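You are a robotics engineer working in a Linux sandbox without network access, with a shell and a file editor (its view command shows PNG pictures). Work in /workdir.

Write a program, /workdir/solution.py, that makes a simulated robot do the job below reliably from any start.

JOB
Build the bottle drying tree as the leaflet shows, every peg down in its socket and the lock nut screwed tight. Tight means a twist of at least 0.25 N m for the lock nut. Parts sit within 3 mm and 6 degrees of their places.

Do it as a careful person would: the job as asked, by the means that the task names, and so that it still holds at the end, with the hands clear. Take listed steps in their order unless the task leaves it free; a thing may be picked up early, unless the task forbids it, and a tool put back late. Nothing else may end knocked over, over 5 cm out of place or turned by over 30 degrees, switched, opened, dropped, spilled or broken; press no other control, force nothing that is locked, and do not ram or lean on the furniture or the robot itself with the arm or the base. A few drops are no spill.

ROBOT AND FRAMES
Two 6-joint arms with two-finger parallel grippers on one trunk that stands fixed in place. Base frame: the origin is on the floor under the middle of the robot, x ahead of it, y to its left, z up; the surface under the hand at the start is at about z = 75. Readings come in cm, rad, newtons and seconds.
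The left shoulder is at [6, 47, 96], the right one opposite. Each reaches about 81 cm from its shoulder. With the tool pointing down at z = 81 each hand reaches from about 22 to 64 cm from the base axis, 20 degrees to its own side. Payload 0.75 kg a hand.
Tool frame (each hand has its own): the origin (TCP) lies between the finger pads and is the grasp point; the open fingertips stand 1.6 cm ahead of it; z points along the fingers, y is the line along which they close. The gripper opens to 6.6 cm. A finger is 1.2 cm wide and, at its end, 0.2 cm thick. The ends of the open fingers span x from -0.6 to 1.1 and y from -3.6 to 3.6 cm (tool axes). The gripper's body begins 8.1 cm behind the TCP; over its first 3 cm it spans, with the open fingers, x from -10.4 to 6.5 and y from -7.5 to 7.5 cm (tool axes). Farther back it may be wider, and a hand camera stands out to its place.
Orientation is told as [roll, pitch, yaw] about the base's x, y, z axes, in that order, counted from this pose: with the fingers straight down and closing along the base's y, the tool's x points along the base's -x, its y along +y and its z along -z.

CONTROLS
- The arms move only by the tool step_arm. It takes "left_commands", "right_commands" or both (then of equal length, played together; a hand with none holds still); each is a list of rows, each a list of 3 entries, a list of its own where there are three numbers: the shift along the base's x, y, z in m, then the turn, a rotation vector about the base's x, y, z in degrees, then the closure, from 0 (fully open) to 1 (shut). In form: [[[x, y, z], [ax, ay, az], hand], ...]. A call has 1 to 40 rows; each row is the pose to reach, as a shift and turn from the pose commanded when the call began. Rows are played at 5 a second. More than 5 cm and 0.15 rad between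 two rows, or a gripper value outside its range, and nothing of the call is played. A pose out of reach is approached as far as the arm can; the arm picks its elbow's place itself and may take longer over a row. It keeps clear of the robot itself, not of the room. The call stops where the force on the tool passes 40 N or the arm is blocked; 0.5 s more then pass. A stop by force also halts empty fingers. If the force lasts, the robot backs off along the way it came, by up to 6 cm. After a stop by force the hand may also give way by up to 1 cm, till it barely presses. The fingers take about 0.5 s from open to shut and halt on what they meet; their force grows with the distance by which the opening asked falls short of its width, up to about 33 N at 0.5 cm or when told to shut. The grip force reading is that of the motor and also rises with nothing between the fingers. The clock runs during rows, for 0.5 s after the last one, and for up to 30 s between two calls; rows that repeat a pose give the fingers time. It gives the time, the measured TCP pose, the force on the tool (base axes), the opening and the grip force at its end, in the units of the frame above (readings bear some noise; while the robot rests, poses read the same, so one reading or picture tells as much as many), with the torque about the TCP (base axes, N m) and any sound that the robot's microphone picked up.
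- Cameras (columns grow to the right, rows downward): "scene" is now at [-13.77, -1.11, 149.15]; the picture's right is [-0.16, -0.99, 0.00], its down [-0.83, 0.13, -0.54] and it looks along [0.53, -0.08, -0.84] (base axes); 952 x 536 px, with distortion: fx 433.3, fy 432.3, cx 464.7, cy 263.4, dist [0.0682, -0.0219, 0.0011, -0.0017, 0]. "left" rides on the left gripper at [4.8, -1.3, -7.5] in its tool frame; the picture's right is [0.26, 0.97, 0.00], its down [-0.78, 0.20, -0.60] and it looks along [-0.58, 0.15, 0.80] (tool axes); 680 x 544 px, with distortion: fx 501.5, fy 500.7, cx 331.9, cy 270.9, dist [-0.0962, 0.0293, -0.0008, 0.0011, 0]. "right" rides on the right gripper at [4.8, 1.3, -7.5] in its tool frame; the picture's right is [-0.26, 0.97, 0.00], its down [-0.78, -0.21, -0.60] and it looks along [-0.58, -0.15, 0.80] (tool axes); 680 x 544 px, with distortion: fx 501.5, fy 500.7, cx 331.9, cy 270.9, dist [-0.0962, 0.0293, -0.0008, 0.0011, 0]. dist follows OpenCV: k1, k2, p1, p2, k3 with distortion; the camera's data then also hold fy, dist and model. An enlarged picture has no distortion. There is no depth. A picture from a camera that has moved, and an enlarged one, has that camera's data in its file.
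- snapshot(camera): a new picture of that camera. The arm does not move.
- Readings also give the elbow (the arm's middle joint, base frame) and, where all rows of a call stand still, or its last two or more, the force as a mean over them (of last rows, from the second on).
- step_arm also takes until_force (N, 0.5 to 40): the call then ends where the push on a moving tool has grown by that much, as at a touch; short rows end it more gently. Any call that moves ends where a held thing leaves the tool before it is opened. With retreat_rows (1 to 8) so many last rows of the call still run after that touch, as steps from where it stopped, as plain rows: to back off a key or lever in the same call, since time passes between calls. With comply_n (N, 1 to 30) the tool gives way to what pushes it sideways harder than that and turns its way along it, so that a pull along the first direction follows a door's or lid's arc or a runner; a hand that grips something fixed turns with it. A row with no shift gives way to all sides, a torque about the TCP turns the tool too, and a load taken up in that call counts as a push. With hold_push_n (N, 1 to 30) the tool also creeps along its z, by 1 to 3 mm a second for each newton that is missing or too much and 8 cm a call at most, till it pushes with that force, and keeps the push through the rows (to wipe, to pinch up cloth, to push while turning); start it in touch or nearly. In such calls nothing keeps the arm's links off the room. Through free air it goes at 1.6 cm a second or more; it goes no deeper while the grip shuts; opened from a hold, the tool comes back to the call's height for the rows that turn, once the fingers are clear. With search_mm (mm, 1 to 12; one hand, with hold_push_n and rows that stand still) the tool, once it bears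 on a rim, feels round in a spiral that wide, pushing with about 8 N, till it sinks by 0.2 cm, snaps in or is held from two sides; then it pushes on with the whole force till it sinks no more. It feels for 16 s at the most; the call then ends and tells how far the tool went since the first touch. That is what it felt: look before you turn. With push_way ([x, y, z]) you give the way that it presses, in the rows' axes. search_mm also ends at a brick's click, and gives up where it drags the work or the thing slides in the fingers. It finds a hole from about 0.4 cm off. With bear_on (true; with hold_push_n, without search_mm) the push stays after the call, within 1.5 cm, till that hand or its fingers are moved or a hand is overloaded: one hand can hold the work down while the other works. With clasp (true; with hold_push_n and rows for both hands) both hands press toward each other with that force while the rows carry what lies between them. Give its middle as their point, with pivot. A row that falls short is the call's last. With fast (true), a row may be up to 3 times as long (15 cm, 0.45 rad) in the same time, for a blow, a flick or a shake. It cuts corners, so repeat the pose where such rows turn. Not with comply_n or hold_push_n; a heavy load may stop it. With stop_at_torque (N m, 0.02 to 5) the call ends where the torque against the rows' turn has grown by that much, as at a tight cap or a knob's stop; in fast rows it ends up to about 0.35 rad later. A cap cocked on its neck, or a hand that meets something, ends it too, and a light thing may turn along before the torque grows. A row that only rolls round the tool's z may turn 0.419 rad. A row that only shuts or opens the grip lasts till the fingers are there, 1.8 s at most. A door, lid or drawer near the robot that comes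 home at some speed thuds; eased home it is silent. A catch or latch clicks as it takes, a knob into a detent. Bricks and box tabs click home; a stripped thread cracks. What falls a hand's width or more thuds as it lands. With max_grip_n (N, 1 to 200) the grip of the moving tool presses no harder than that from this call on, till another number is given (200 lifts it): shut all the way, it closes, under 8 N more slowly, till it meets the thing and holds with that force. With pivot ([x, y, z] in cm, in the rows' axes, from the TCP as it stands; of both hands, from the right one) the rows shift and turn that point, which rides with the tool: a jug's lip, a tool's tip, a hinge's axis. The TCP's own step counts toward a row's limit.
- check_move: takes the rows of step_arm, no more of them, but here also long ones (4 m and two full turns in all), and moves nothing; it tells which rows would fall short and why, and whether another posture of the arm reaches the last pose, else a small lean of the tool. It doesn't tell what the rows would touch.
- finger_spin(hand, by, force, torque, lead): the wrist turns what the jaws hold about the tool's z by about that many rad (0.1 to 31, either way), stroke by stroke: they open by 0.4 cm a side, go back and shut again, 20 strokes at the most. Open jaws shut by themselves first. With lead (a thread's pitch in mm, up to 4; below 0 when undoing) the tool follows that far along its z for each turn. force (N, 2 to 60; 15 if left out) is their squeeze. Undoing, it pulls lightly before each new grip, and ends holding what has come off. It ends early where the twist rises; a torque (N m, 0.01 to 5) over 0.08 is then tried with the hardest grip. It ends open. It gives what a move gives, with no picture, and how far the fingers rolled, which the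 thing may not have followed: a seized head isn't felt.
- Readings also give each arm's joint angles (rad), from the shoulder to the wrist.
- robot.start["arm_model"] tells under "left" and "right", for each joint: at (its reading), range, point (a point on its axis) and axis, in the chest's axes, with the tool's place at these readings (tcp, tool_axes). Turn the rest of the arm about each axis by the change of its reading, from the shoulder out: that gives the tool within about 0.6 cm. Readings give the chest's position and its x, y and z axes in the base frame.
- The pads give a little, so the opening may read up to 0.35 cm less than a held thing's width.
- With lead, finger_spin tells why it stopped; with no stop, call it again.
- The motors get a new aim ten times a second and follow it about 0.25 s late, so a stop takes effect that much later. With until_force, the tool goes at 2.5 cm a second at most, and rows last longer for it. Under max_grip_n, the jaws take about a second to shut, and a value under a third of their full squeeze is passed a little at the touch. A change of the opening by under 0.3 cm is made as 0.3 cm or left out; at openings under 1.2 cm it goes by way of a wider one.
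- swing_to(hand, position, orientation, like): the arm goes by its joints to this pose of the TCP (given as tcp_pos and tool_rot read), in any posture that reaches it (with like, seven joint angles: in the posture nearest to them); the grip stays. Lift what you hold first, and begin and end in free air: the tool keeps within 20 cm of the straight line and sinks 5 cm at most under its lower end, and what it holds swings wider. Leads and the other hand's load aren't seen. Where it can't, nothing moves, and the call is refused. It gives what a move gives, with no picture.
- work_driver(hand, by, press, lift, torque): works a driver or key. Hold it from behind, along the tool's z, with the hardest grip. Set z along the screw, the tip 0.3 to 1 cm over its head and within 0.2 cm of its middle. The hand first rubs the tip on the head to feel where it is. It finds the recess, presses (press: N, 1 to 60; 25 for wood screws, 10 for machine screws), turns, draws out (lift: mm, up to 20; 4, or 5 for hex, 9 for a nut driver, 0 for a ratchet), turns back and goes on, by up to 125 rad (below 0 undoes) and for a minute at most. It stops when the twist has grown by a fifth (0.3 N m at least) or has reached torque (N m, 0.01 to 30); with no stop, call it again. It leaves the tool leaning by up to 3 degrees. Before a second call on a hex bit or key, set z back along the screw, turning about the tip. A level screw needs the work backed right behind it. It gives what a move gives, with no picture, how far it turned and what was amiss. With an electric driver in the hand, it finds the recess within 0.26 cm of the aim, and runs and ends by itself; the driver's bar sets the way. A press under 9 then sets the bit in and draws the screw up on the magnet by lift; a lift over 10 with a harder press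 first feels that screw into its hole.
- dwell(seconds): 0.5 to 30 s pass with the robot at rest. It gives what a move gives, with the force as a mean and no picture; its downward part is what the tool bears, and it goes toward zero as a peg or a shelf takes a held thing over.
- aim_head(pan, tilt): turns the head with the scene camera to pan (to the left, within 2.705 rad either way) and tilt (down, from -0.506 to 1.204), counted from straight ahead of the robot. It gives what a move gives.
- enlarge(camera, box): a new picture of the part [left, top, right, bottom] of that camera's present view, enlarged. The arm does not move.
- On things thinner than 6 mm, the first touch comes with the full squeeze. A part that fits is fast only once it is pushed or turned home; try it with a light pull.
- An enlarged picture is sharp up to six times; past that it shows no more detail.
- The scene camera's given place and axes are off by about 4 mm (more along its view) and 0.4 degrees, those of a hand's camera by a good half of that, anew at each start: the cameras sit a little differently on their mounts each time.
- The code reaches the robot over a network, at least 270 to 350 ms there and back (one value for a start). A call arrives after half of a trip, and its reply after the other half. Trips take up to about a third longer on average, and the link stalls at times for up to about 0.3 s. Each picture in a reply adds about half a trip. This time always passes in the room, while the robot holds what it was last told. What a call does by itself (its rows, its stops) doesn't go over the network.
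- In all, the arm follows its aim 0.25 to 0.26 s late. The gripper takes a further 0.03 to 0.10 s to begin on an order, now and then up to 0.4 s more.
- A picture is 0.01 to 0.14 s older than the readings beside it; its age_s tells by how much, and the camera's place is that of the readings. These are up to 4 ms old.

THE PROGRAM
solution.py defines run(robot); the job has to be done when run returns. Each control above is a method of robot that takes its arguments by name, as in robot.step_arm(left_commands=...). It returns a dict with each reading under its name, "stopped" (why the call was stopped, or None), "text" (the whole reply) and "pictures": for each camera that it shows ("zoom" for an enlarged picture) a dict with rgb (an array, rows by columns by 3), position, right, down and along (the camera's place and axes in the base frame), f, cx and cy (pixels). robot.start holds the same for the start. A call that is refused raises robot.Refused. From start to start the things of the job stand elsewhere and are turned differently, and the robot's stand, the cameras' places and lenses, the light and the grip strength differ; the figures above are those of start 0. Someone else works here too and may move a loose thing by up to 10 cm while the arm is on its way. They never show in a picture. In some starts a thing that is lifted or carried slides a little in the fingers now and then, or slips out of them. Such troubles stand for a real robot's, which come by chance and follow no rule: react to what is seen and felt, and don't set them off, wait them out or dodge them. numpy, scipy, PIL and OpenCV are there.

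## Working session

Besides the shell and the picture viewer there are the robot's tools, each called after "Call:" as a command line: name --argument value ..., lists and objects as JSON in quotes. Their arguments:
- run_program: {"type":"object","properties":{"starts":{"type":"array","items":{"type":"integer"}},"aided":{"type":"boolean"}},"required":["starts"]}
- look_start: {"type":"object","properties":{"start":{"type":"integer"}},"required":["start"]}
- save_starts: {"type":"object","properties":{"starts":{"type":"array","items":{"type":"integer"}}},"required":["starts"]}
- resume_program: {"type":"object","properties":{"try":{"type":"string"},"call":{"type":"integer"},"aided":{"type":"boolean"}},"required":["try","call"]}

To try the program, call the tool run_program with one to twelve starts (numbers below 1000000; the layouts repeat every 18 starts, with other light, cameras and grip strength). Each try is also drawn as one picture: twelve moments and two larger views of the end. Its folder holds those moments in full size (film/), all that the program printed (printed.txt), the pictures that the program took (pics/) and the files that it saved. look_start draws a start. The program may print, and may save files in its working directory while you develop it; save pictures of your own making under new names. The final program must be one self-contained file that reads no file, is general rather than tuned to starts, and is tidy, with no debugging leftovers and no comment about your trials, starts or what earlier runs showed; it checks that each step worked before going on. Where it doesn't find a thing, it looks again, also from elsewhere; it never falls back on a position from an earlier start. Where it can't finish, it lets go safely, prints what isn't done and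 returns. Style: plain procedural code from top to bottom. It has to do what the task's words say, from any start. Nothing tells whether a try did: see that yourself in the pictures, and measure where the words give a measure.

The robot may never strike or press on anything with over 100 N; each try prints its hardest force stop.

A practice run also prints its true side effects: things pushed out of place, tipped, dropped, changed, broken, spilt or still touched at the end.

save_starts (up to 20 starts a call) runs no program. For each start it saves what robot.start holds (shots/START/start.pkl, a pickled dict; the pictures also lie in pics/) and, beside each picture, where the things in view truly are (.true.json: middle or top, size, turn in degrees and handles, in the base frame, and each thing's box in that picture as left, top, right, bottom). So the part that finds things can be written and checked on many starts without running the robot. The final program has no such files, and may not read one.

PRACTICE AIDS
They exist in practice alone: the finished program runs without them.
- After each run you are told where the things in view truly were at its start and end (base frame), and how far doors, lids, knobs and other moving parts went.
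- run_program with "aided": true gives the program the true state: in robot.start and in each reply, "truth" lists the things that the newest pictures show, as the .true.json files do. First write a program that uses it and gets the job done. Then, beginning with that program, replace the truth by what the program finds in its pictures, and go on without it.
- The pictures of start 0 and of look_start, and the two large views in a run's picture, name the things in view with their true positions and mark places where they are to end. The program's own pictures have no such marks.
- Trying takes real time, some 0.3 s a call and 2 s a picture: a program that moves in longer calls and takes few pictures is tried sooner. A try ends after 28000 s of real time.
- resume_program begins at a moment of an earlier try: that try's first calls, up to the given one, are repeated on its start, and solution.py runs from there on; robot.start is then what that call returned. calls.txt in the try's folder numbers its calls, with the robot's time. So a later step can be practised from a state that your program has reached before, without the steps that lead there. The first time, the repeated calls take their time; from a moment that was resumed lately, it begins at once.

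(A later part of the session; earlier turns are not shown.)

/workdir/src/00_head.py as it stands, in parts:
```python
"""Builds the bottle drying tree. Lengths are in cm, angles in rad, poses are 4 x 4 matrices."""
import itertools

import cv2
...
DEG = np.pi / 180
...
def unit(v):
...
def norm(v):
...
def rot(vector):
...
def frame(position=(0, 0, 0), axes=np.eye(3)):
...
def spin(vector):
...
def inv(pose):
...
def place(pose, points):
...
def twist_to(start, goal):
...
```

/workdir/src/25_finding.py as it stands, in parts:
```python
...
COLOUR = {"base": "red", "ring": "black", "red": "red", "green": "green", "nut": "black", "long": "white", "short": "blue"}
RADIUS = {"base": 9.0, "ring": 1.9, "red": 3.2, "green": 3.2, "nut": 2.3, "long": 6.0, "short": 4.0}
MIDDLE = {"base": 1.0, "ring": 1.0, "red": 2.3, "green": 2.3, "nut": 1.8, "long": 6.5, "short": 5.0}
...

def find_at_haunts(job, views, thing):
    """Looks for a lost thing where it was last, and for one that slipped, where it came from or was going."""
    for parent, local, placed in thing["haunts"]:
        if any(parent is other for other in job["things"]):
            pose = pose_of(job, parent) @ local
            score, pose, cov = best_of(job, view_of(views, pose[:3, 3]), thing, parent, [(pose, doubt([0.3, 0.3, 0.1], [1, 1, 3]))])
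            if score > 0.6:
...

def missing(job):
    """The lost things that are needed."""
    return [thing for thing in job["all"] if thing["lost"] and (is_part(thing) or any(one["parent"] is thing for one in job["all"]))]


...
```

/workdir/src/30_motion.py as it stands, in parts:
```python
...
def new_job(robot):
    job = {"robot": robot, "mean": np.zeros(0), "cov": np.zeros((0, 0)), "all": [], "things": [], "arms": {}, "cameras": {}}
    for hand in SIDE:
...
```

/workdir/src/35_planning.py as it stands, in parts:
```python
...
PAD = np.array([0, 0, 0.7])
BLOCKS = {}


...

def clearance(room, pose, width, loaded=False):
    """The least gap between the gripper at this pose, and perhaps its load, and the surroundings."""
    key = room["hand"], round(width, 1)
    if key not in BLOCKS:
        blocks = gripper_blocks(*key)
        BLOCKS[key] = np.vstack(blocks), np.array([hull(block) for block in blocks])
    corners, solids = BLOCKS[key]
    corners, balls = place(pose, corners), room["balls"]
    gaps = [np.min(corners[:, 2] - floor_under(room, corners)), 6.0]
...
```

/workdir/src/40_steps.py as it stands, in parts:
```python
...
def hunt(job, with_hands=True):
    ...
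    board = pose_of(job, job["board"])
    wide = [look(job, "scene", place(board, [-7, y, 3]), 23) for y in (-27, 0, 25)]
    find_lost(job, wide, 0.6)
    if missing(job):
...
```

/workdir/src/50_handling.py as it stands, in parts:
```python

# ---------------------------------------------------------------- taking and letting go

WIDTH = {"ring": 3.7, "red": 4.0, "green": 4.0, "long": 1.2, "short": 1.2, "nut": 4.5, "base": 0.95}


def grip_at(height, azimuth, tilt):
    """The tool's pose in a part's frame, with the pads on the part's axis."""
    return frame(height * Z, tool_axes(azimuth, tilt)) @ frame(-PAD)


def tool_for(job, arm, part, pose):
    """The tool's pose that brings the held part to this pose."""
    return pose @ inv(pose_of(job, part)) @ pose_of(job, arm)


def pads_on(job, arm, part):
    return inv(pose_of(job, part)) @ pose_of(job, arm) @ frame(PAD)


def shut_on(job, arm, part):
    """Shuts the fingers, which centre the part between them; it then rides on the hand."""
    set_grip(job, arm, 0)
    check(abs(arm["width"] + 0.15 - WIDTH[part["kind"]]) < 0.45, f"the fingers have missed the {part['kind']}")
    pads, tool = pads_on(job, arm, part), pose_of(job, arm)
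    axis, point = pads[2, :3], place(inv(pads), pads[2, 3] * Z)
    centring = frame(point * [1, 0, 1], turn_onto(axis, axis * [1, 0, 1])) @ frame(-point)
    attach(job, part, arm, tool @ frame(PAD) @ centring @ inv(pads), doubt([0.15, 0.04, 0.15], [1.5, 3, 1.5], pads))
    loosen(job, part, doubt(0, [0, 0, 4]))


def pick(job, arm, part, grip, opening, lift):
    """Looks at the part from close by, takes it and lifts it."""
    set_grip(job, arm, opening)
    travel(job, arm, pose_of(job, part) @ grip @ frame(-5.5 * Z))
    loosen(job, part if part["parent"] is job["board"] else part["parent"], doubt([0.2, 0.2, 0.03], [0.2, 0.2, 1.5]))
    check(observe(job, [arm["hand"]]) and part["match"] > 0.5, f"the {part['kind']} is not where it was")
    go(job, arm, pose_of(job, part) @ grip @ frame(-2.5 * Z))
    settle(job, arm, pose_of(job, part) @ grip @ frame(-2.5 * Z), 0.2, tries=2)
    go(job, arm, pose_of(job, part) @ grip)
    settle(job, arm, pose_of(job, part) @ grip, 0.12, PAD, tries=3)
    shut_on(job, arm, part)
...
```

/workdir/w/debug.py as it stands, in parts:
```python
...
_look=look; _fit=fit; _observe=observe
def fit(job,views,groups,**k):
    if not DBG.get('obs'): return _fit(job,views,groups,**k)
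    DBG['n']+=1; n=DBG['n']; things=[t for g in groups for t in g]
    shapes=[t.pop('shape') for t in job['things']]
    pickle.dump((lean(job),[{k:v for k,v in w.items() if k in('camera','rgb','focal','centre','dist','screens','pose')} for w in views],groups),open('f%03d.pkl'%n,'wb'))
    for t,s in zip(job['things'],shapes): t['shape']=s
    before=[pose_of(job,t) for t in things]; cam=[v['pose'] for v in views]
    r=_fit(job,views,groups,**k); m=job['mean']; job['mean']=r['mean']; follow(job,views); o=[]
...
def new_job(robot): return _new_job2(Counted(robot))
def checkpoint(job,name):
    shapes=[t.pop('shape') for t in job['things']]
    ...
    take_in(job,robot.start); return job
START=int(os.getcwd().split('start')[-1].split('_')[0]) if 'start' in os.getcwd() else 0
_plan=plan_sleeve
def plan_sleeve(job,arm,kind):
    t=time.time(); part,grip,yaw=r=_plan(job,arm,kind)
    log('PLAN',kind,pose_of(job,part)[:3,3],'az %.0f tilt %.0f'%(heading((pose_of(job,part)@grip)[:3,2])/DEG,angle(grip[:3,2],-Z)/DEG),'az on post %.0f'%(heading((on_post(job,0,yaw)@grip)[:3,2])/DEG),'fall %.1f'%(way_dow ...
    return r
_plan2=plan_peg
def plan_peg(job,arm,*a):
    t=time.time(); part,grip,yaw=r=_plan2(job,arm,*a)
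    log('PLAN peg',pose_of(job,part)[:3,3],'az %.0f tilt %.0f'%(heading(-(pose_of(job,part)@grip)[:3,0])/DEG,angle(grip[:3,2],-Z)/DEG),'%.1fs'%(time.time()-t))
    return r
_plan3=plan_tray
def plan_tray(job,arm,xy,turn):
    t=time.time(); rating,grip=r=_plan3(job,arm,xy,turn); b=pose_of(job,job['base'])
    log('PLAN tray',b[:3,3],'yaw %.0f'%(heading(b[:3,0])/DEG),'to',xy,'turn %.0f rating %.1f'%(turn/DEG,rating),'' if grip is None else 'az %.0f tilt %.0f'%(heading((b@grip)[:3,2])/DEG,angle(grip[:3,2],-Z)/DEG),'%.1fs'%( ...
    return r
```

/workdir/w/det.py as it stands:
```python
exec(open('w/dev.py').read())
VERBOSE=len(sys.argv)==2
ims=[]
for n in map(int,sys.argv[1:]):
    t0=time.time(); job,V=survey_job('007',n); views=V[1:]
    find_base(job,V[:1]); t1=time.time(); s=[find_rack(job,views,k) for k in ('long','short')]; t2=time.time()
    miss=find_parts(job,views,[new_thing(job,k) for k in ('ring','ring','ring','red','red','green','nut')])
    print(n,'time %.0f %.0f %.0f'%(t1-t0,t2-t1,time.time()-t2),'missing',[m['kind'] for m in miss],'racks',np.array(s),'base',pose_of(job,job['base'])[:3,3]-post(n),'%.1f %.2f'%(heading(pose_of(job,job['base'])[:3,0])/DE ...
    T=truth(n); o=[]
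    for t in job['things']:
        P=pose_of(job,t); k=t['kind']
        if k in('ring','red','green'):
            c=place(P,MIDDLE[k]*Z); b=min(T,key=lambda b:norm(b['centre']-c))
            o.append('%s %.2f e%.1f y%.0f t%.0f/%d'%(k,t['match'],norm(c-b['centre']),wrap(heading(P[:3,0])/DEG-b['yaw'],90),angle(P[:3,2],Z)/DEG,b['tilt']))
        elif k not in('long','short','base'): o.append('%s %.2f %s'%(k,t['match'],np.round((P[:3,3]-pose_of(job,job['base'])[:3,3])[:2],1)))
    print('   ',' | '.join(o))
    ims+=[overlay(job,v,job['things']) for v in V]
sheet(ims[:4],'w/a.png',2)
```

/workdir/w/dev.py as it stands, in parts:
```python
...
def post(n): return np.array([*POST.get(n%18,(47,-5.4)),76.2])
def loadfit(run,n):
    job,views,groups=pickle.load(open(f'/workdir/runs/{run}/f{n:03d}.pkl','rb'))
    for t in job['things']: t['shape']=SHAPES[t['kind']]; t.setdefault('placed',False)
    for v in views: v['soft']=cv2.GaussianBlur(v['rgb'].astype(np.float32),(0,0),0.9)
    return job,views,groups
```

```bash
cd /workdir; python3 - <<'E'
exec(open('w/sub.py').read())
sub('src/25_finding.py','''    for parent, local, placed in thing["haunts"]:
        if any(parent is other for other in job["things"]):
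            pose = pose_of(job, parent) @ local
            score, pose, cov = best_of(job, view_of(views, pose[:3, 3]), thing, parent, [(pose, doubt([0.3, 0.3, 0.1], [1, 1, 3]))])''',
'''    for parent, local, placed in thing["haunts"]:
        if any(parent is other for other in job["things"]):
            pose, cov = pose_of(job, parent) @ local, doubt([0.3, 0.3, 0.02], [0.2, 0.2, 3])
            score, pose, cov = best_of(job, view_of(views, pose[:3, 3]), thing, parent, [(pose, cov)])''')
sub('src/25_finding.py','''def find_at_haunts(job''','''def haunt(job, parent, pose, placed=False):
    """A place at which to look for a thing if it gets lost."""
    return parent, inv(pose_of(job, parent)) @ pose, placed


def mislay(job, thing):
    thing["haunts"] = [haunt(job, thing["parent"], pose_of(job, thing))]
    set_lost(job, thing, True)


def find_at_haunts(job''')
sub('src/00_head.py','import itertools\n','import functools\nimport itertools\n')
sub('src/35_planning.py','''BLOCKS = {}
''','')
sub('src/35_planning.py','''def clearance(room''','''@functools.cache
def gripper_body(hand, width):
    blocks = gripper_blocks(hand, width)
    return np.vstack(blocks), np.array([hull(block) for block in blocks])


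def clearance(room''')
sub('src/35_planning.py','''    key = room["hand"], round(width, 1)
    if key not in BLOCKS:
        blocks = gripper_blocks(*key)
        BLOCKS[key] = np.vstack(blocks), np.array([hull(block) for block in blocks])
    corners, solids = BLOCKS[key]
''','''    corners, solids = gripper_body(room["hand"], round(width, 1))
''')
sub('src/40_steps.py','''    wide = [look(job, "scene", place(board, [-7, y, 3]), 23) for y in (-27, 0, 25)]
    find_lost(job, wide, 0.6)''','''    find_lost(job, [look(job, "scene", place(board, [-7, y, z]), 23) for y, z in ((-27, 3), (0, 6), (25, 3))], 0.6)''')

open('src/50_handling.py','w').write('''

# ---------------------------------------------------------------- taking and letting go

WIDTH = {"ring": 3.7, "red": 4.0, "green": 4.0, "long": 1.2, "short": 1.2, "nut": 4.5, "base": 0.95}
FULL_GRIP = 200


def grip_at(height, azimuth, tilt):
    """The tool's pose in a part's frame, with the pads on the part's axis."""
    return frame(height * Z, tool_axes(azimuth, tilt)) @ frame(-PAD)


def grip_of(job, arm, part):
    return inv(pose_of(job, part)) @ pose_of(job, arm)


def origin_in_tool(job, arm, part):
    return inv(grip_of(job, arm, part))[:3, 3]


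def grips(arm, part):
    return abs(arm["width"] + 0.15 - WIDTH[part["kind"]]) < 0.45


def height_over(job, part, mouth):
    return place(inv(mouth), pose_of(job, part)[:3, 3])[2]


def jostle(job, thing, shift=0.2, turn=2.0):
    """Allows for the thing, or what it rides on, having been shifted and turned a little on the board."""
    while thing["parent"] is not job["board"]:
        thing = thing["parent"]
    loosen(job, thing, doubt([shift, shift, 0.01], [0.05, 0.05, turn]))


def approach(job, arm, thing, grip, opening, cameras):
    """Looks at the thing from close by and brings the open fingers round it."""
    set_grip(job, arm, opening)
    travel(job, arm, pose_of(job, thing) @ grip @ frame(-5.5 * Z))
    jostle(job, thing)
    if not observe(job, cameras, [thing]):
        mislay(job, thing)
        raise Trouble(f"the {NAME[thing['kind']]} is not where it was")
    for back, within in ((2.5, 0.2), (0, 0.12)):
        goal = pose_of(job, thing) @ grip @ frame(-back * Z)
        go(job, arm, goal)
        settle(job, arm, goal, within, PAD, 3)


def shut_on(job, arm, part):
    """Shuts the fingers, which centre the part between them; it then rides on the hand."""
    set_grip(job, arm, 0)
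    check(grips(arm, part), f"the fingers have missed the {NAME[part['kind']]}")
    pads, tool = grip_of(job, arm, part) @ frame(PAD), pose_of(job, arm)
    axis, point = pads[2, :3], place(inv(pads), pads[2, 3] * Z)
    centring = frame(point * [1, 0, 1], turn_onto(axis, axis * [1, 0, 1])) @ frame(-point)
    attach(job, part, arm, tool @ frame(PAD) @ centring @ inv(pads), doubt([0.15, 0.04, 0.15], [1.5, 3, 1.5], pads))
    loosen(job, part, doubt(0, [0, 0, 4]))


def pick(job, arm, part, grip, opening):
    approach(job, arm, part, grip, opening, [arm["hand"]])
    part["haunts"] = [haunt(job, part["parent"], pose_of(job, part))]
    shut_on(job, arm, part)
    part["taken at"] = pose_of(job, arm)
    go(job, arm, frame(3.5 * Z) @ part["taken at"], free=False)
    check(grips(arm, part), f"the {NAME[part['kind']]} has slipped out of the fingers")


def put_back(job, arm):
    """Sets a held part down where it was taken."""
    part = held_by(job, arm)
    travel(job, arm, frame(3.5 * Z) @ part["taken at"])
    go(job, arm, frame(0.1 * Z) @ part["taken at"], 0.3, free=False)
    set_grip(job, arm, min(WIDTH[part["kind"]] + 2, OPENING))
    set_lost(job, part, True)
    go(job, arm, pose_of(job, arm) @ frame(-5 * Z))


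def look_at_held(job, arm, part, cameras=("left", "right")):
    """Finds how the part sits in the fingers, in which it may have slid."""
    check(grips(arm, part), f"the {NAME[part['kind']]} has slipped out of the fingers")
    for slack in (1, 5):
        loosen(job, part, slack ** 2 * doubt([0.1, 0.02, 0.1], [0.5, 2, 0.5], grip_of(job, arm, part) @ frame(PAD)))
        if observe(job, cameras, [part], pose_of(job, part)[:3, 3]):
            return
    raise Trouble(f"the {NAME[part['kind']]} is not seen at its place")


def hover(job, arm, part, pose):
    goal = pose @ grip_of(job, arm, part)
    go(job, arm, goal, 0.4)
    settle(job, arm, goal, 0.1, origin_in_tool(job, arm, part), 3)


def press(job, arm, part, poses, forces):
    """Leads the held part through poses, pressing it down with these forces."""
    grip = grip_of(job, arm, part)
    bear(job, arm, [pose @ grip for pose in poses], -np.outer(forces, Z), origin_in_tool(job, arm, part))


# ---------------------------------------------------------------- rings and hubs

GRIP_HEIGHT = {"ring": 1.4, "red": 3.7, "green": 3.7}
THICKNESS = {"ring": SIZE["ring_h"], "red": SIZE["hub_h"], "green": SIZE["hub_h"]}


def stack_top(job):
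    return SIZE["collar_h"] + sum(THICKNESS.get(thing["kind"], 0) for thing in job["all"] if thing["placed"])


def on_post(job, height, yaw=0.0):
    return pose_of(job, job["base"]) @ frame(height * Z, rot(Z * yaw))


def way_down(job, room, kind, grip):
    """The best of a part's four turns on the post: a rating, the turn, and how low the hand can guide the part."""
    ways, toward = [], heading(on_post(job, 0)[:3, 3] - shoulder(room["hand"]))
    for yaw in np.arange(4) * 90 * DEG:
        low, rating = SIZE["stud_h"] + 1.2, 0.0
        for height in np.linspace(low, stack_top(job) + 0.15, 14):
            tool = on_post(job, height, yaw) @ grip
            reach = ease(room["hand"], tool)
            if reach < 0.02 or clearance(room, tool, WIDTH[kind] + 1.2) < 0.45:
                break
            low, rating = height, min(rating, -2 * np.exp(-reach / 0.12))
        fall, askew = low - stack_top(job), abs(wrap(heading(tool[:3, 2]) - toward))
        ways.append((rating - 0.2 * fall - 0.3 * max(0, fall - 6) - askew - 20 * (low > SIZE["post_h"] - 2), yaw, low))
    return max(ways)


def plan_sleeve(job, arm, kind):
    """Chooses a part of the kind and the grip on it."""
    room, plans = surroundings(job, arm), []
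    azimuths = np.arange(45 if kind == "red" else 0, 360, 10 if kind == "ring" else 90)
    for azimuth, tilt in itertools.product(azimuths * DEG, np.arange(25, 61, 5) * DEG):
        grip, down = grip_at(GRIP_HEIGHT[kind], azimuth, tilt), None
        for part in job["things"]:
            if part["kind"] == kind and not part["placed"]:
                rating = min(merit(room, pose_of(job, part) @ grip @ frame(-back * Z), OPENING) for back in (0, 5.5))
                if rating > -10:
                    down = down or way_down(job, room, kind, grip)
                    plans.append((rating + down[0] - tilt, len(plans), part, grip))
    check(plans and max(plans)[0] > -20, f"no {NAME[kind]} is found within reach")
    return max(plans)[2:]


def show_ring(job, arm, ring):
    """Holds the ring so that the head's camera looks through its square hole, to learn its turn in the fingers."""
    room, grip, eye, goals = surroundings(job, arm), grip_of(job, arm, ring), job["overview"]["pose"][:3, 3], []
    hole = place(inv(grip), square(SIZE["hole"], SIZE["ring_h"]))
    for x, y, yaw, aside in itertools.product((30, 36), (-26, -18), np.arange(0, 360, 15) * DEG, (0.35, 0.45, 0.55)):
        point = np.array([x, y, BOARD_TOP + 19])
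        tool = frame(point, turn_onto(Z, unit(eye - point) * (1 - aside) + Z * aside) @ rot(Z * yaw)) @ grip
        if not hidden(hole, place(inv(tool), eye), gripper_body(arm["hand"], WIDTH["ring"])[1][2:]).any():
            wrist = backward(arm["hand"], tool)[3:]
            goals.append((merit(room, tool, WIDTH["ring"], 3) - 0.3 * (abs(wrist[0]) + abs(wrist[2])) - aside, len(goals), tool))
    if goals and max(goals)[0] > -10:
        travel(job, arm, max(goals)[2])
        look_at_held(job, arm, ring, ["right", "scene"])


def slip_on(job, arm, part, yaw):
    """Presses the part over the post's bevel, in a light grip in which it can shift to fit; tells whether it is on."""
    crown = on_post(job, SIZE["post_h"], yaw)
    hover(job, arm, part, frame(0.7 * Z) @ crown)
    press(job, arm, part, [frame(height * Z) @ crown for height in (0.3, 0.1, 0)], (0, 0, 2))
    set_grip(job, arm, 0, max_grip_n=7)
    press(job, arm, part, [crown] * 8, range(3, 11))
    set_grip(job, arm, 0, max_grip_n=FULL_GRIP)
    height = height_over(job, part, crown)
    if height < -0.4:
        press(job, arm, part, [frame((height - depth) * Z) @ crown for depth in (0, 0.3, 0.6, 0.9)], [5] * 4)
    return height_over(job, part, crown) < min(height - 0.5, -0.9)


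def put_sleeve(job, kind):
    arm, base = job["arms"]["right"], job["base"]
    watch(job, job["arms"]["left"], on_post(job, SIZE["stud_h"])[:3, 3])
    if held_by(job, arm) is None:
        pick(job, arm, *plan_sleeve(job, arm, kind), OPENING)
    part = held_by(job, arm)
    if kind == "ring":
        show_ring(job, arm, part)
    rating, yaw, low = way_down(job, surroundings(job, arm), kind, grip_of(job, arm, part))
    part["haunts"].append(haunt(job, base, on_post(job, stack_top(job), yaw), True))
    for _ in range(2 if rating > -20 else 0):
        travel(job, arm, on_post(job, SIZE["stud_h"] + 1.2, yaw) @ grip_of(job, arm, part))
        jostle(job, base, 0.1, 1)
        look_at_held(job, arm, part)
        if slip_on(job, arm, part, yaw):
            return lower_sleeve(job, arm, part, yaw, low)
        go(job, arm, on_post(job, SIZE["stud_h"] + 1.2, yaw) @ grip_of(job, arm, part), free=False)
    put_back(job, arm)
    raise Trouble(f"the {NAME[kind]} does not go over the post")


def lower_sleeve(job, arm, part, yaw, low):
    """Guides the part down the post as far as the hand can go, lets go and looks whether it is on the stack."""
    try:
        if low < height_over(job, part, on_post(job, 0)):
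            go(job, arm, on_post(job, low, yaw) @ grip_of(job, arm, part), free=False)
    finally:
        set_grip(job, arm, WIDTH[part["kind"]] + 1.2)
        part["haunts"].append(haunt(job, job["base"], on_post(job, height_over(job, part, on_post(job, 0)), yaw)))
        attach(job, part, job["base"], on_post(job, stack_top(job), yaw), doubt([0.03, 0.03, 0.1], [0.3, 0.3, 1.5]))
        go(job, arm, pose_of(job, arm) @ frame(-6 * Z))
        jostle(job, part, 0.3, 3)
        part["placed"] = observe(job, ["right", "left", "scene"], [part], pose_of(job, part)[:3, 3], 12)
        set_lost(job, part, not part["placed"])
    check(part["placed"], f"the {NAME[part['kind']]} is not down on the stack")
''')

open('src/60_pegs.py','w').write('''

# ---------------------------------------------------------------- turning the base

STUD_OPENING = 2.6


def plan_turn(job, arm, turn):
    """The grip on the stud from which the hand can swing the base round by that angle; None if there is none."""
    tree, pose, plans = group_of(job, job["base"]), on_post(job, 0), []
    pegs_only = surroundings(job, arm, [thing for thing in tree if thing["kind"] not in PEG_LENGTH])
    beside = surroundings(job, arm, tree)
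    toward = heading(pose[:3, 3] - shoulder(arm["hand"])) - heading(pose[:3, 0])
    for tilt, aside in itertools.product(np.arange(20, 66, 5) * DEG, np.arange(-20, 21, 10) * DEG):
        grip = grip_at(max(22.5, stack_top(job) + 0.15 + 0.9 * np.cos(tilt) + 0.6 * np.sin(tilt)), toward + aside - turn / 2, tilt)
        rating = min(merit(room, pose @ spin(Z * yaw) @ grip @ frame(-back * Z), STUD_OPENING, 0.4)
                     for room, yaw in ((pegs_only, 0), (beside, turn)) for back in (0, 5.5))
        plans.append((rating - tilt - abs(aside), len(plans), grip))
    return max(plans)[2] if max(plans)[0] > -10 else None


def turn_base(job, turn):
    """Takes the base by its stud, lifts it a little and turns it, by as much of the angle as the arm can."""
    arm, base = job["arms"]["right"], job["base"]
    watch(job, job["arms"]["left"], on_post(job, stack_top(job))[:3, 3], 32)
    while (grip := plan_turn(job, arm, turn)) is None:
        turn *= 0.7
        check(abs(turn) > 10 * DEG, "the base is out of reach")
    approach(job, arm, base, grip, STUD_OPENING, ["right", "left"])
    set_grip(job, arm, 0)
    check(grips(arm, base), "the fingers have missed the stud")
    start, grip = on_post(job, 0), grip_of(job, arm, base)
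    weight = 4 + 0.2 * len(group_of(job, base))
    yaws = np.r_[0, 0, np.linspace(0, turn, int(abs(turn) / 0.07) + 2), [turn] * 4]
    lifts = np.r_[0.3, 0.7, np.ones(len(yaws) - 6), 0.7, 0.3, 0, -0.1]
    poses = [start @ frame(0.25 * lift * Z, rot(Z * yaw)) @ grip for yaw, lift in zip(yaws, lifts)]
    bear(job, arm, poses, np.outer(weight * lifts, Z), PAD)
    set_grip(job, arm, STUD_OPENING)
    attach(job, base, job["board"], start @ spin(Z * turn), doubt([0.3, 0.3, 0.02], [0.1, 0.1, 3]))
    go(job, arm, pose_of(job, arm) @ frame(-5 * Z))
    check(observe(job, ["left", "scene"], [base], on_post(job, 10)[:3, 3], 16), "the base has not turned with the hand")


# ---------------------------------------------------------------- pegs

PEG_DEPTH, PEG_OPENING = 2.3, 3.0


def in_socket(job, hub, index, height, yaw=0.0):
    """A peg's pose with its end this far out of the socket's mouth."""
    return pose_of(job, hub) @ socket_pose(hub["kind"], index) @ frame(height * Z, rot(Z * yaw))


def present_socket(job, hub):
    """Turns the base, if need be, till a free socket faces the left arm; gives that socket."""
    filled = [peg["socket"] for peg in job["all"] if peg["parent"] is hub and peg["placed"]]
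    for _ in range(5):
        facing = heading(shoulder("left") - on_post(job, 0)[:3, 3])
        turns = {index: wrap(facing - heading(in_socket(job, hub, index, 0)[:3, 2])) for index in range(4) if index not in filled}
        index = min(turns, key=lambda index: abs(turns[index]))
        if abs(turns[index]) < 15 * DEG:
            return index
        turn_base(job, turns[index])
    raise Trouble("the base does not turn")


def way_in(job, room, hub, index, grip):
    """The best turn of a peg in this grip about its own axis for going into the socket: a rating and the turn."""
    ways = []
    for yaw in np.arange(0, 360, 15) * DEG:
        tools = [in_socket(job, hub, index, height, yaw) @ grip for height in (-PEG_DEPTH, 2.5)]
        ways.append((min(merit(room, tool, PEG_OPENING) for tool in tools) - 0.5 * abs(tools[0][2, 1]), yaw))
    return max(ways)


def plan_peg(job, arm, kind, hub, index):
    """Chooses a peg and the grip on it."""
    room, plans = surroundings(job, arm), []
    for tilt in np.arange(0, 26, 5) * DEG:
        entry = way_in(job, room, hub, index, grip_at(PEG_LENGTH[kind] - 1.2, 0, tilt))[0]
        for peg in job["things"]:
            if peg["kind"] == kind and not peg["placed"]:
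                pose = pose_of(job, peg)
                for turn in np.arange(-40, 41, 20) * DEG:
                    azimuth = heading(pose[:3, 3] - shoulder(arm["hand"])) + turn - heading(pose[:3, 0])
                    grip = grip_at(PEG_LENGTH[kind] - 1.2, azimuth, tilt)
                    rating = min(merit(room, pose @ grip @ frame(-back * Z), PEG_OPENING) for back in (0, 5.5))
                    plans.append((rating + entry - 3 * tilt - 0.3 * abs(turn), len(plans), peg, grip))
    check(plans and max(plans)[0] > -20, f"no {NAME[kind]} is found within reach")
    return max(plans)[2:]


def put_peg(job, kind):
    arm, hubs = job["arms"]["left"], [thing for thing in job["things"] if thing["placed"] and thing["kind"] in ("red", "green")]
    hub = max(hubs, key=lambda thing: pose_of(job, thing)[2, 3])
    index = present_socket(job, hub)
    watch(job, job["arms"]["right"], in_socket(job, hub, index, 2)[:3, 3], 28)
    if held_by(job, arm) is None:
        pick(job, arm, *plan_peg(job, arm, kind, hub, index), PEG_OPENING)
    peg = held_by(job, arm)
    peg["socket"], yaw = index, way_in(job, surroundings(job, arm), hub, index, grip_of(job, arm, peg))[1]
    travel(job, arm, in_socket(job, hub, index, 2.0, yaw) @ grip_of(job, arm, peg))
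    for _ in range(3):
        for height in (1.0, 0.4):
            look_at_held(job, arm, peg)
            hover(job, arm, peg, in_socket(job, hub, index, height, yaw))
        go(job, arm, in_socket(job, hub, index, -1.2, yaw) @ grip_of(job, arm, peg), 0.35, free=False)
        if height_over(job, peg, in_socket(job, hub, index, 0)) < -0.65:
            return seat_peg(job, arm, peg, hub, yaw)
        go(job, arm, in_socket(job, hub, index, 2.0, yaw) @ grip_of(job, arm, peg), free=False)
        jostle(job, hub, 0.3, 3)
    raise Trouble("the peg does not go into its socket")


def seat_peg(job, arm, peg, hub, yaw):
    """Pushes the peg to the bottom of its socket, lets go and looks whether it is down."""
    index, grip = peg["socket"], grip_of(job, arm, peg)
    peg["haunts"].append(haunt(job, hub, in_socket(job, hub, index, -PEG_DEPTH, yaw), True))
    for attempt in range(3):
        if attempt:
            approach(job, arm, peg, grip, PEG_OPENING, ["left", "right"])
            shut_on(job, arm, peg)
        go(job, arm, in_socket(job, hub, index, -PEG_DEPTH - 0.15 - 0.4 * attempt, yaw) @ grip_of(job, arm, peg), 0.25, free=False)
        set_grip(job, arm, PEG_OPENING)
        attach(job, peg, hub, in_socket(job, hub, index, -PEG_DEPTH, yaw), doubt([0.03, 0.03, 0.5], [1.5, 1.5, 0.01]))
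        go(job, arm, pose_of(job, arm) @ frame(-4 * Z))
        jostle(job, hub)
        if not observe(job, ["left", "right"], [peg]):
            set_lost(job, peg, True)
            raise Trouble("the peg is not seen in its socket")
        if height_over(job, peg, in_socket(job, hub, index, -PEG_DEPTH)) < 0.25:
            peg["placed"] = True
            return
    raise Trouble("the peg does not go down in its socket")
''')

open('src/70_nut.py','w').write('''

# ---------------------------------------------------------------- the lock nut
# The hand swings round the stud, so that its fingers turn the nut about the stud's axis.

NUT_GRIP, NUT_OPENING, NUT_TWIST = 2.35, 5.7, 0.5


def nut_tool(job, height, azimuth, tilt):
    """The tool's pose on the nut at this height on the stud; the azimuth counts from the robot's x."""
    return frame(on_post(job, height)[:3, 3]) @ grip_at(NUT_GRIP, azimuth, tilt)


def stroke_range(job, room, height, tilt):
    """The azimuths between which the hand can swing round the stud, first the one from which it tightens."""
    ends = [heading(on_post(job, 0)[:3, 3] - shoulder(room["hand"]))] * 2
    for side, step in enumerate((5 * DEG, -5 * DEG)):
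        for _ in range(12):
            tool = nut_tool(job, height, ends[side] + step, tilt)
            if ease(room["hand"], tool) < 0.06 or clearance(room, tool, NUT_OPENING) < 0.4:
                break
            ends[side] += step
    return ends


def plan_nut(job, nut):
    """Chooses the arm and the grip with which the nut is set on the stud and given its first turn."""
    plans = []
    for arm, tilt in itertools.product(job["arms"].values(), np.arange(10, 61, 5) * DEG):
        room, pose = surroundings(job, arm), pose_of(job, nut)
        first, last = stroke_range(job, room, SIZE["stud_h"] - 0.3, tilt)
        for azimuth in np.arange(0, 360, 15) * DEG:
            grip = grip_at(NUT_GRIP, azimuth, tilt)
            rating = min(merit(room, pose @ grip @ frame(-back * Z), OPENING) for back in (0, 5.5))
            plans.append((rating + 2 * (first - last) - tilt - 20 * (first - last < 0.5), len(plans), arm, nut, grip))
    check(max(plans)[0] > -10, "the lock nut is out of reach")
    return max(plans)[2:]


def on_stud(job, nut, depth):
    """Whether the nut sits square on the stud, and at least that far down from its tip."""
    pose = inv(on_post(job, SIZE["stud_h"])) @ pose_of(job, nut)
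    return norm(pose[:2, 3]) < 0.2 and pose[2, 3] < -depth and angle(pose[:3, 2], Z) < 5 * DEG


def put_nut(job):
    nut, tip = job["nut"], SIZE["stud_h"]
    check(not nut["lost"], "the lock nut is not found")
    if "hand" not in nut["parent"]:
        rest(job)
        pick(job, *plan_nut(job, nut), OPENING)
    arm = nut["parent"]
    grip = grip_of(job, arm, nut)
    first, last = stroke_range(job, surroundings(job, arm), tip - 0.3, angle(grip[:3, 2], -Z))
    yaw = first - heading(-grip[:3, 0]) - heading(on_post(job, 0)[:3, 0])
    nut["haunts"].append(haunt(job, job["base"], on_post(job, tip - 0.25), True))
    for _ in range(3):
        travel(job, arm, on_post(job, tip + 1.5, yaw) @ grip_of(job, arm, nut))
        watch(job, other_arm(job, arm), on_post(job, tip)[:3, 3], 30)
        for height in (0.5, 0.3):
            look_at_held(job, arm, nut)
            hover(job, arm, nut, on_post(job, tip + height, yaw))
        press(job, arm, nut, [on_post(job, tip, yaw)] * 6, range(1, 7))
        yaws = np.linspace(yaw, yaw - first + last, 26)
        press(job, arm, nut, [on_post(job, tip - 0.1, turn) for turn in yaws], [4] * len(yaws))
        jostle(job, job["base"])
        look_at_held(job, arm, nut)
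        if on_stud(job, nut, 0.12):
            height = height_over(job, nut, on_post(job, 0))
            press(job, arm, nut, [on_post(job, height, yaws[-1])] * 2, [0, 0])
            set_grip(job, arm, NUT_OPENING)
            attach(job, nut, job["base"], on_post(job, height), doubt([0.05, 0.05, 0.2], [2, 2, 0.1]))
            nut["placed"] = True
            return go(job, arm, pose_of(job, arm) @ frame(-5 * Z))
        go(job, arm, on_post(job, tip + 1.5, yaws[-1]) @ grip_of(job, arm, nut), free=False)
    raise Trouble("the lock nut does not take on its thread")


def plan_strokes(job):
    """The arm and the tilt that give the longest strokes on the nut, all the way down."""
    plans = []
    for arm, tilt in itertools.product(job["arms"].values(), np.arange(10, 66, 5) * DEG):
        room = surroundings(job, arm, [job["nut"]])
        spans = [np.subtract(*stroke_range(job, room, height, tilt)) for height in (stack_top(job), SIZE["stud_h"])]
        plans.append((min(spans) - 0.3 * tilt, len(plans), arm, tilt))
    check(max(plans)[0] > 0, "the lock nut is out of reach")
    return max(plans)[2:]


def stroke(job, arm, height, azimuths, tilt):
    """Turns the nut through the azimuths; tells whether the twist has risen to that of a tight nut."""
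    set_grip(job, arm, 0)
    check(grips(arm, job["nut"]), "the fingers have missed the lock nut")
    push = -2 * Z * (height > SIZE["stud_h"] - 0.45)
    try:
        bear(job, arm, [nut_tool(job, height, azimuth, tilt) for azimuth in azimuths], push, PAD, stop_at_torque=NUT_TWIST)
    except Trouble:
        if "torque" not in job["reply"]["stopped"]:
            raise
    risen = bool(job["reply"]["stopped"]) or job["reply"][arm["hand"] + "_moment"][2] > NUT_TWIST + 0.3
    set_grip(job, arm, NUT_OPENING)
    return risen


def tighten_nut(job):
    nut, rises = job["nut"], 0
    rest(job)
    arm, tilt = plan_strokes(job)
    watch(job, other_arm(job, arm), on_post(job, SIZE["stud_h"])[:3, 3], 32)
    set_grip(job, arm, NUT_OPENING)
    for count in range(50):
        height = height_over(job, nut, on_post(job, 0))
        first, last = stroke_range(job, surroundings(job, arm, [nut]), height, tilt)
        if count == 0:
            travel(job, arm, nut_tool(job, height, first, tilt) @ frame(-4 * Z))
            go(job, arm, nut_tool(job, height, first, tilt))
        else:
            back = np.linspace(heading(pose_of(job, arm)[:3, 2]), first, 16)
            glide(job, arm, [backward(arm["hand"], nut_tool(job, height, azimuth, tilt)) for azimuth in back])
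        loosen(job, nut, doubt([0.02, 0.02, 0.1], [0.5, 0.5, 0.1]))
        jostle(job, nut, 0.2, 4)
        check(observe(job, ["left", "right"], [nut]) and on_stud(job, nut, 0.1), "the lock nut is not seen on the stud")
        height = height_over(job, nut, on_post(job, 0))
        gap = height - stack_top(job)
        if rises >= 2 and gap < 0.15:
            job["tight"] = True
            return go(job, arm, pose_of(job, arm) @ frame(-5 * Z))
        settle(job, arm, nut_tool(job, height, first, tilt), 0.15, PAD, 2)
        azimuths = np.linspace(first, last, int((first - last) / (1.5 * DEG if gap < 0.15 else 4.5 * DEG)) + 2)
        rises = rises + 1 if stroke(job, arm, height, azimuths, tilt) else 0
    raise Trouble("the lock nut does not get tight")
''')

open('src/80_run.py','w').write('''

# ---------------------------------------------------------------- the whole job

ORDER = ["ring", "red", *["long"] * 4, "ring", "green", *["long"] * 4, "ring", "red", *["short"] * 4, "nut"]


def progress(job):
    return sum(thing["placed"] for thing in job["all"])


def free_hands(job):
    """Opens each hand that holds no loose part."""
    for arm in job["arms"].values():
        part = held_by(job, arm)
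        if part is not None and not grips(arm, part):
            set_lost(job, part, True)
        if arm["closure"] == 1:
            width = 0 if held_by(job, arm) is not None else min(arm["width"] + 1.4, OPENING)
            set_grip(job, arm, width, max_grip_n=FULL_GRIP)


def regain(job):
    """Clears the view and finds all things that stand on the board anew."""
    free_hands(job)
    rest(job)
    for thing in job["things"]:
        if thing["parent"] is job["board"] and is_needed(job, thing):
            mislay(job, thing)
    hunt(job)


def next_step(job, after_trouble):
    if job["board"]["lost"]:
        survey(job)
    elif after_trouble:
        regain(job)
    check(not job["base"]["lost"], "the base is not found")
    for arm in job["arms"].values():
        if not arm["calibrated"]:
            calibrate(job, arm)
    if missing(job) and progress(job) == 0 and not after_trouble:
        hunt(job)
    kind = ORDER[progress(job)] if progress(job) < len(ORDER) else None
    if kind in THICKNESS:
        put_sleeve(job, kind)
    elif kind in PEG_LENGTH:
        put_peg(job, kind)
    elif kind == "nut":
        put_nut(job)
    else:
        tighten_nut(job)


def leave(job):
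    """Sets down what is held and takes the hands away."""
    free_hands(job)
    for arm in job["arms"].values():
        if held_by(job, arm) is not None:
            put_back(job, arm)
    rest(job)


def run(robot):
    job, troubles, after_trouble = new_job(robot), [], False
    while not job["tight"] and troubles.count(progress(job)) < 5:
        try:
            next_step(job, after_trouble)
            after_trouble = False
        except (Trouble, robot.Refused) as trouble:
            print(f"Step {progress(job) + 1}: {trouble}.")
            troubles.append(progress(job))
            after_trouble = True
    try:
        leave(job)
    except (Trouble, robot.Refused) as trouble:
        print(f"The hands are not clear: {trouble}.")
    left_out = [NAME[kind] for kind in ORDER[progress(job):]]
    if left_out:
        print("Not fitted: " + ", ".join(left_out) + ".")
    print("The tree is built and its lock nut is tight." if job["tight"] else "The lock nut is not tight.")
''')
sub('src/25_finding.py','''def missing(job):
    """The lost things that are needed."""
    return [thing for thing in job["all"] if thing["lost"] and (is_part(thing) or any(one["parent"] is thing for one in job["all"]))]
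''','''def is_needed(job, thing):
    return is_part(thing) or "rack" in thing["kind"] and any(peg["parent"] is thing for peg in job["all"])


def missing(job):
    return [thing for thing in job["all"] if thing["lost"] and is_needed(job, thing)]
''')
sub('src/25_finding.py','''RADIUS = {''','''NAME = {"base": "base", "ring": "spacer ring", "red": "red hub", "green": "green hub", "nut": "lock nut",
        "long": "long peg", "short": "short peg"}
RADIUS = {''')
sub('src/30_motion.py','"arms": {}, "cameras": {}}','"arms": {}, "cameras": {},\n           "tight": False}')

s=open('w/debug.py').read()
s=s[:s.index('def checkpoint')]+'''START=int(os.getcwd().split('start')[-1].split('_')[0]) if 'start' in os.getcwd() else 0
def wrapf(name,after):
    f=globals()[name]
    def g(job,*a,**k):
        t=time.process_time(); r=f(job,*a,**k); log(name.upper(),after(job,r,*a,**k),'cpu %.1f'%(time.process_time()-t)); return r
    globals()[name]=g
def _g(job,part,grip): P=pose_of(job,part); return '%s %s az %.0f tilt %.0f'%(part['kind'],P[:3,3],heading(-(P@grip)[:3,0])/DEG,angle(grip[:3,2],-Z)/DEG)
def _b(job): P=pose_of(job,job['base']); return 'base %s %.1f'%(P[:3,3],heading(P[:3,0])/DEG)
def _rel(job,part,M=None): P=inv(pose_of(job,job['base']) if M is None else M)@pose_of(job,part); return str(np.r_[P[:3,3],np.array([*P[:2,2],wrap(heading(P[:3,0]),np.pi/2)])/DEG])
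wrapf('plan_sleeve',lambda job,r,arm,kind:_g(job,*r)+' down %s'%np.array(way_down(job,surroundings(job,arm),kind,r[1])))
wrapf('plan_peg',lambda job,r,*a:_g(job,*r))
wrapf('plan_nut',lambda job,r,*a:r[0]['hand']+' '+_g(job,*r[1:]))
wrapf('plan_turn',lambda job,r,arm,turn:'%.0f '%(turn/DEG)+('none' if r is None else _g(job,job['base'],r)))
wrapf('plan_strokes',lambda job,r:'%s tilt %.0f'%(r[0]['hand'],r[1]/DEG))
wrapf('turn_base',lambda job,r,turn:_b(job))
wrapf('look_at_held',lambda job,r,arm,part,*a:'%s %.2f pads %s rel %s'%(part['kind'],part['match'],np.r_[(grip_of(job,arm,part)@frame(PAD))[:3,3],heading(-grip_of(job,arm,part)[:3,0])/DEG,angle(grip_of(job,arm,part)[:3,2],-Z)/DEG],_rel(job,part)))
wrapf('press',lambda job,r,arm,part,*a:_rel(job,part)+' F %s'%job['reply'][arm['hand']+'_force'])
wrapf('slip_on',lambda job,r,*a:r)
wrapf('lower_sleeve',lambda job,r,arm,part,yaw,low:'%s %.2f low %.1f %s %s'%(part['kind'],part['match'],low,_rel(job,part),_b(job)))
wrapf('seat_peg',lambda job,r,arm,peg,hub,yaw:'%.2f %s %s'%(peg['match'],_rel(job,peg,in_socket(job,hub,peg['socket'],0)),_b(job)))
wrapf('stroke',lambda job,r,arm,h,az,tilt:'%s h %.2f %.0f..%.0f ended %.0f %s'%(r,h,az[0]/DEG,az[-1]/DEG,heading(pose_of(job,arm)[:3,2])/DEG,_b(job)))
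wrapf('bear',lambda job,r,arm,poses,*a,**k:'miss %s M %s w %s'%(twist_to(poses[-1],pose_of(job,arm))*[1,1,1,57.3,57.3,57.3],job['reply'][arm['hand']+'_moment'],arm['width']))
wrapf('hunt',lambda job,r,*a:'missing %s | '%[t['kind'] for t in missing(job)]+' '.join('%s %.2f %s'%(t['kind'],t.get('match',0),np.round(pose_of(job,t)[:2,3],1)) for t in job['things'] if t['parent'] is job['board']))
_find_lost=find_lost
def dump(name,job,views,groups):
    shapes=[t.pop('shape') for t in job['all']]; d=lean(job); d['overview']={k:v for k,v in job['overview'].items() if k in('camera','focal','centre','dist','pose')}
    V=[{k:(cv2.imencode('.png',v)[1] if k=='rgb' else v) for k,v in w.items() if k in('camera','rgb','focal','centre','dist','screens','pose')} for w in views]
    pickle.dump((d,V,groups),open(name,'wb'))
    for t,s in zip(job['all'],shapes): t['shape']=s
def find_lost(job,views,enough):
    DBG['n']+=1; dump('f%03d.pkl'%DBG['n'],job,views,[]); r=_find_lost(job,views,enough); log('find_lost',DBG['n'],[t['kind'] for t in missing(job)])
_next=next_step
def next_step(job,after):
    log('STEP',progress(job)+1,after)
    try: return _next(job,after)
    except Exception as e: log('TROUBLE',repr(e)); raise
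'''
s=s.replace('''def fit(job,views,groups,**k):
    if not DBG.get('obs'): return _fit(job,views,groups,**k)''','''def fit(job,views,groups,start=None):
    k={'start':start}
    if not DBG.get('obs'): return _fit(job,views,groups,**k)''')
i=s.index("    shapes=[t.pop('shape') for t in job['things']]\n    pickle.dump((lean"); j=s.index("    before=[pose_of")
s=s[:i]+"    if start is None: dump('f%03d.pkl'%n,job,views,groups)\n"+s[j:]
s=s.replace("DBG['n']+=1; n=DBG['n']; things","DBG['n']+=start is None; n=DBG['n']; things")
open('w/debug.py','w').write(s)
s=open('w/dev.py').read()
i=s.index('def loadfit')
s=s[:i]+'''def loadfit(run,n):
    job,views,groups=pickle.load(open(f'/workdir/runs/{run}/f{n:03d}.pkl','rb'))
    job.setdefault('all',job['things'])
    for t in job['all']: t['shape']=SHAPES[t['kind']]; t.setdefault('placed',False); t.setdefault('lost',False)
    for v in views:
        if v['rgb'].ndim<3: v['rgb']=cv2.imdecode(v['rgb'],1)
        v['soft']=cv2.GaussianBlur(v['rgb'].astype(np.float32),(0,0),0.9)
    return job,views,groups
'''
open('w/dev.py','w').write(s)
open('w/det.py','w').write('''exec(open('w/dev.py').read())
ims=[]
_b=best_of
def best_of(job,view,thing,*a):
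    r=_b(job,view,thing,*a); S.append('%s%.2f'%(thing['kind'][:2],r[0])); return r
for n in map(int,sys.argv[1:]):
    t0=time.time(); job,V=survey_job('007',n); views=V[1:]; S=[]
    find_at_patches(job,V[:1],[job['base']],0.4); find_board(job); t1=time.time(); find_lost(job,views,0.6)
    print(n,'time %.0f %.0f'%(t1-t0,time.time()-t1),'missing',[m['kind'] for m in missing(job)],'base',pose_of(job,job['base'])[:3,3]-post(n),'%.1f'%(heading(pose_of(job,job['base'])[:3,0])/DEG),' '.join(S))
    T=truth(n); o=[]
    for t in job['things']:
        P=pose_of(job,t); k=t['kind']
        if k in('ring','red','green'):
            c=place(P,MIDDLE[k]*Z); b=min(T,key=lambda b:norm(b['centre']-c))
            o.append('%s e%.1f y%.0f t%.0f/%d'%(k,norm(c-b['centre']),wrap(heading(P[:3,0])/DEG-b['yaw'],90),angle(P[:3,2],Z)/DEG,b['tilt']))
    print('   ',' | '.join(o))
    ims+=[overlay(job,v,job['things']) for v in V]
    shapes=[t.pop('shape') for t in job['all']]; job.pop('robot'); job['overview']={k:v for k,v in job['overview'].items() if k in('camera','focal','centre','dist','pose')}; job.pop('reply')
    pickle.dump((job,[],[]),open('/workdir/runs/jobs/f%03d.pkl'%n,'wb'))
sheet(ims[:4],'w/a.png',2)
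''')
E
mkdir -p runs/jobs; ./build.sh w/debug.py; export OMP_NUM_THREADS=1; (python3 w/det.py 0 1 2 3 4 5 6 7 8 > w/d1.txt 2>&1 & python3 w/det.py 9 10 11 12 13 14 15 16 17 > w/d2.txt 2>&1; wait); cat w/d1.txt w/d2.txt | cut -c1-260
```

```text
1929 solution.py
0 time 2 9 missing [] base [ 1.    0.38 -0.12] 0.3 ba0.82 bo0.84 le0.79 ba0.90 lo0.95 sh0.97 nu0.80 ri0.29 ri0.97 ri0.25 ri0.93 ri0.18 ri0.99 re0.88 re0.86 gr0.88
    ring e0.8 y0 t0/0 | ring e0.7 y1 t0/0 | ring e0.7 y0 t0/0 | red e0.8 y-0 t12/13 | red e0.7 y1 t0/0 | green e0.8 y0 t12/12
1 time 1 8 missing [] base [ 0.89 -1.23 -0.1 ] 83.4 ba0.85 bo0.79 le0.78 ba0.89 lo0.97 sh1.00 nu0.87 ri0.32 ri0.94 ri0.95 ri0.95 re0.90 re0.84 gr0.87
    ring e1.2 y-1 t0/0 | ring e1.2 y-1 t0/0 | ring e1.3 y0 t0/0 | red e1.3 y-0 t0/0 | red e1.4 y-0 t0/0 | green e1.4 y-1 t0/0
2 time 1 8 missing [] base [ 0.22 -0.09  0.  ] -1.5 ba0.89 bo0.81 le0.78 ba0.90 lo0.96 sh0.99 nu0.84 ri0.24 ri0.96 ri0.97 ri0.98 re0.88 re0.90 gr0.90
    ring e0.3 y0 t0/0 | ring e0.3 y-2 t0/0 | ring e0.3 y-1 t0/0 | red e0.3 y0 t0/0 | red e0.3 y-0 t0/0 | green e0.6 y0 t1/0
3 time 2 8 missing [] base [ 0.23  0.51 -0.07] 0.2 ba0.85 bo0.83 le0.80 ba0.90 lo0.95 sh0.98 nu0.75 ri0.21 ri0.96 ri0.40 ri0.14 ri0.97 ri0.90 re0.88 re0.83 gr0.88
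    ring e0.5 y-0 t0/0 | ring e0.5 y0 t0/0 | ring e0.5 y-0 t0/0 | red e0.5 y0 t0/0 | red e0.5 y0 t0/0 | green e0.5 y1 t0/0
4 time 1 9 missing [] base [ 0.93  0.13 -0.41] -0.7 ba0.87 bo0.81 le0.79 ba0.93 lo0.97 sh0.97 nu0.85 ri0.27 ri0.27 ri0.96 ri0.98 ri0.94 re0.89 re0.87 gr0.89
    ring e0.7 y0 t0/0 | ring e0.7 y1 t0/0 | ring e0.7 y0 t0/0 | red e0.7 y-0 t0/0 | red e0.7 y0 t0/0 | green e0.7 y0 t0/0
5 time 1 11 missing [] base [ 0.82  0.12 -0.09] -1.0 ba0.86 bo0.83 le0.79 ba0.92 lo0.24 lo0.95 sh0.98 nu0.81 ri0.34 ri0.19 ri0.29 ri0.29 ri0.88 ri0.87 ri0.27 ri0.94 re0.89 re0.86 gr0.88
    ring e0.5 y1 t0/0 | ring e0.4 y0 t0/0 | ring e0.5 y1 t0/0 | red e0.5 y0 t0/0 | red e0.5 y1 t0/0 | green e0.4 y-0 t19/19
6 time 1 9 missing [] base [ 0.23  0.26 -0.03] -1.3 ba0.87 bo0.83 le0.81 ba0.89 lo0.28 lo0.96 sh0.96 nu0.81 ri0.28 ri0.93 ri0.97 ri0.17 ri0.92 re0.85 re0.89 gr0.86
    ring e0.2 y-0 t0/0 | ring e1.0 y-2 t19/19 | ring e0.2 y-0 t0/0 | red e0.3 y0 t0/0 | red e0.2 y0 t0/0 | green e0.3 y0 t0/0
7 time 1 8 missing [] base [0.41 0.   0.12] -0.9 ba0.86 bo0.83 le0.80 ba0.91 lo1.00 sh0.99 nu0.78 ri0.20 ri0.95 ri0.25 ri0.95 ri0.97 re0.90 re0.90 gr0.88
    ring e0.2 y-0 t0/0 | ring e0.2 y1 t0/0 | ring e0.2 y-1 t0/0 | red e0.2 y0 t0/0 | red e0.2 y-0 t0/0 | green e0.2 y0 t0/0
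8 time 1 8 missing [] base [ 0.76 -0.55  0.03] -1.2 ba0.85 bo0.83 le0.80 ba0.92 lo0.96 sh0.97 nu0.87 ri0.32 ri0.97 ri0.88 ri0.15 ri0.97 re0.88 re0.84 gr0.87
    ring e1.4 y-1 t0/0 | ring e0.6 y-1 t0/0 | ring e0.6 y-1 t0/0 | red e0.6 y-1 t0/0 | red e0.7 y0 t0/0 | green e0.7 y-1 t14/14
9 time 2 8 missing [] base [ 0.4   0.39 -0.04] 0.0 ba0.82 bo0.81 le0.82 ba0.91 lo0.99 sh0.98 nu0.74 nu0.43 nu0.48 nu0.52 nu0.30 nu0.17 nu0.10 ri0.21 ri0.97 ri0.94 ri0.96 re0.86 re0.84 gr0.87
    ring e0.3 y0 t0/0 | ring e0.3 y0 t0/0 | ring e0.3 y2 t0/0 | red e0.3 y-0 t0/0 | red e0.3 y0 t0/0 | green e0.3 y0 t0/0
10 time 1 8 missing [] base [ 0.8   0.69 -0.12] -1.3 ba0.85 bo0.78 le0.78 ba0.90 lo0.93 sh0.98 nu0.91 ri0.31 ri0.24 ri0.95 ri0.95 ri0.94 re0.89 re0.84 gr0.90
    ring e0.8 y5 t26/26 | ring e0.7 y-0 t0/0 | ring e0.7 y0 t0/0 | red e0.7 y-0 t14/14 | red e0.7 y0 t0/0 | green e0.7 y0 t0/0
11 time 1 10 missing [] base [ 1.14 -0.1  -0.16] -3.0 ba0.84 bo0.75 le0.80 ba0.86 lo0.30 lo0.89 sh0.96 nu0.74 nu0.30 nu0.33 nu0.27 nu0.29 ri0.33 ri0.96 ri0.97 ri0.97 re0.86 re0.84 gr0.88
    ring e0.6 y-1 t0/0 | ring e0.6 y1 t0/0 | ring e0.7 y1 t0/0 | red e0.7 y-0 t0/0 | red e0.6 y-0 t0/0 | green e0.7 y0 t0/0
Traceback (most recent call last):
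  File "/workdir/w/det.py", line 7, in <module>
    t0=time.time(); job,V=survey_job('007',n); views=V[1:]; S=[]
                          ~~~~~~~~~~^^^^^^^^^
  File "<string>", line 13, in survey_job
IndexError: list index out of range
```

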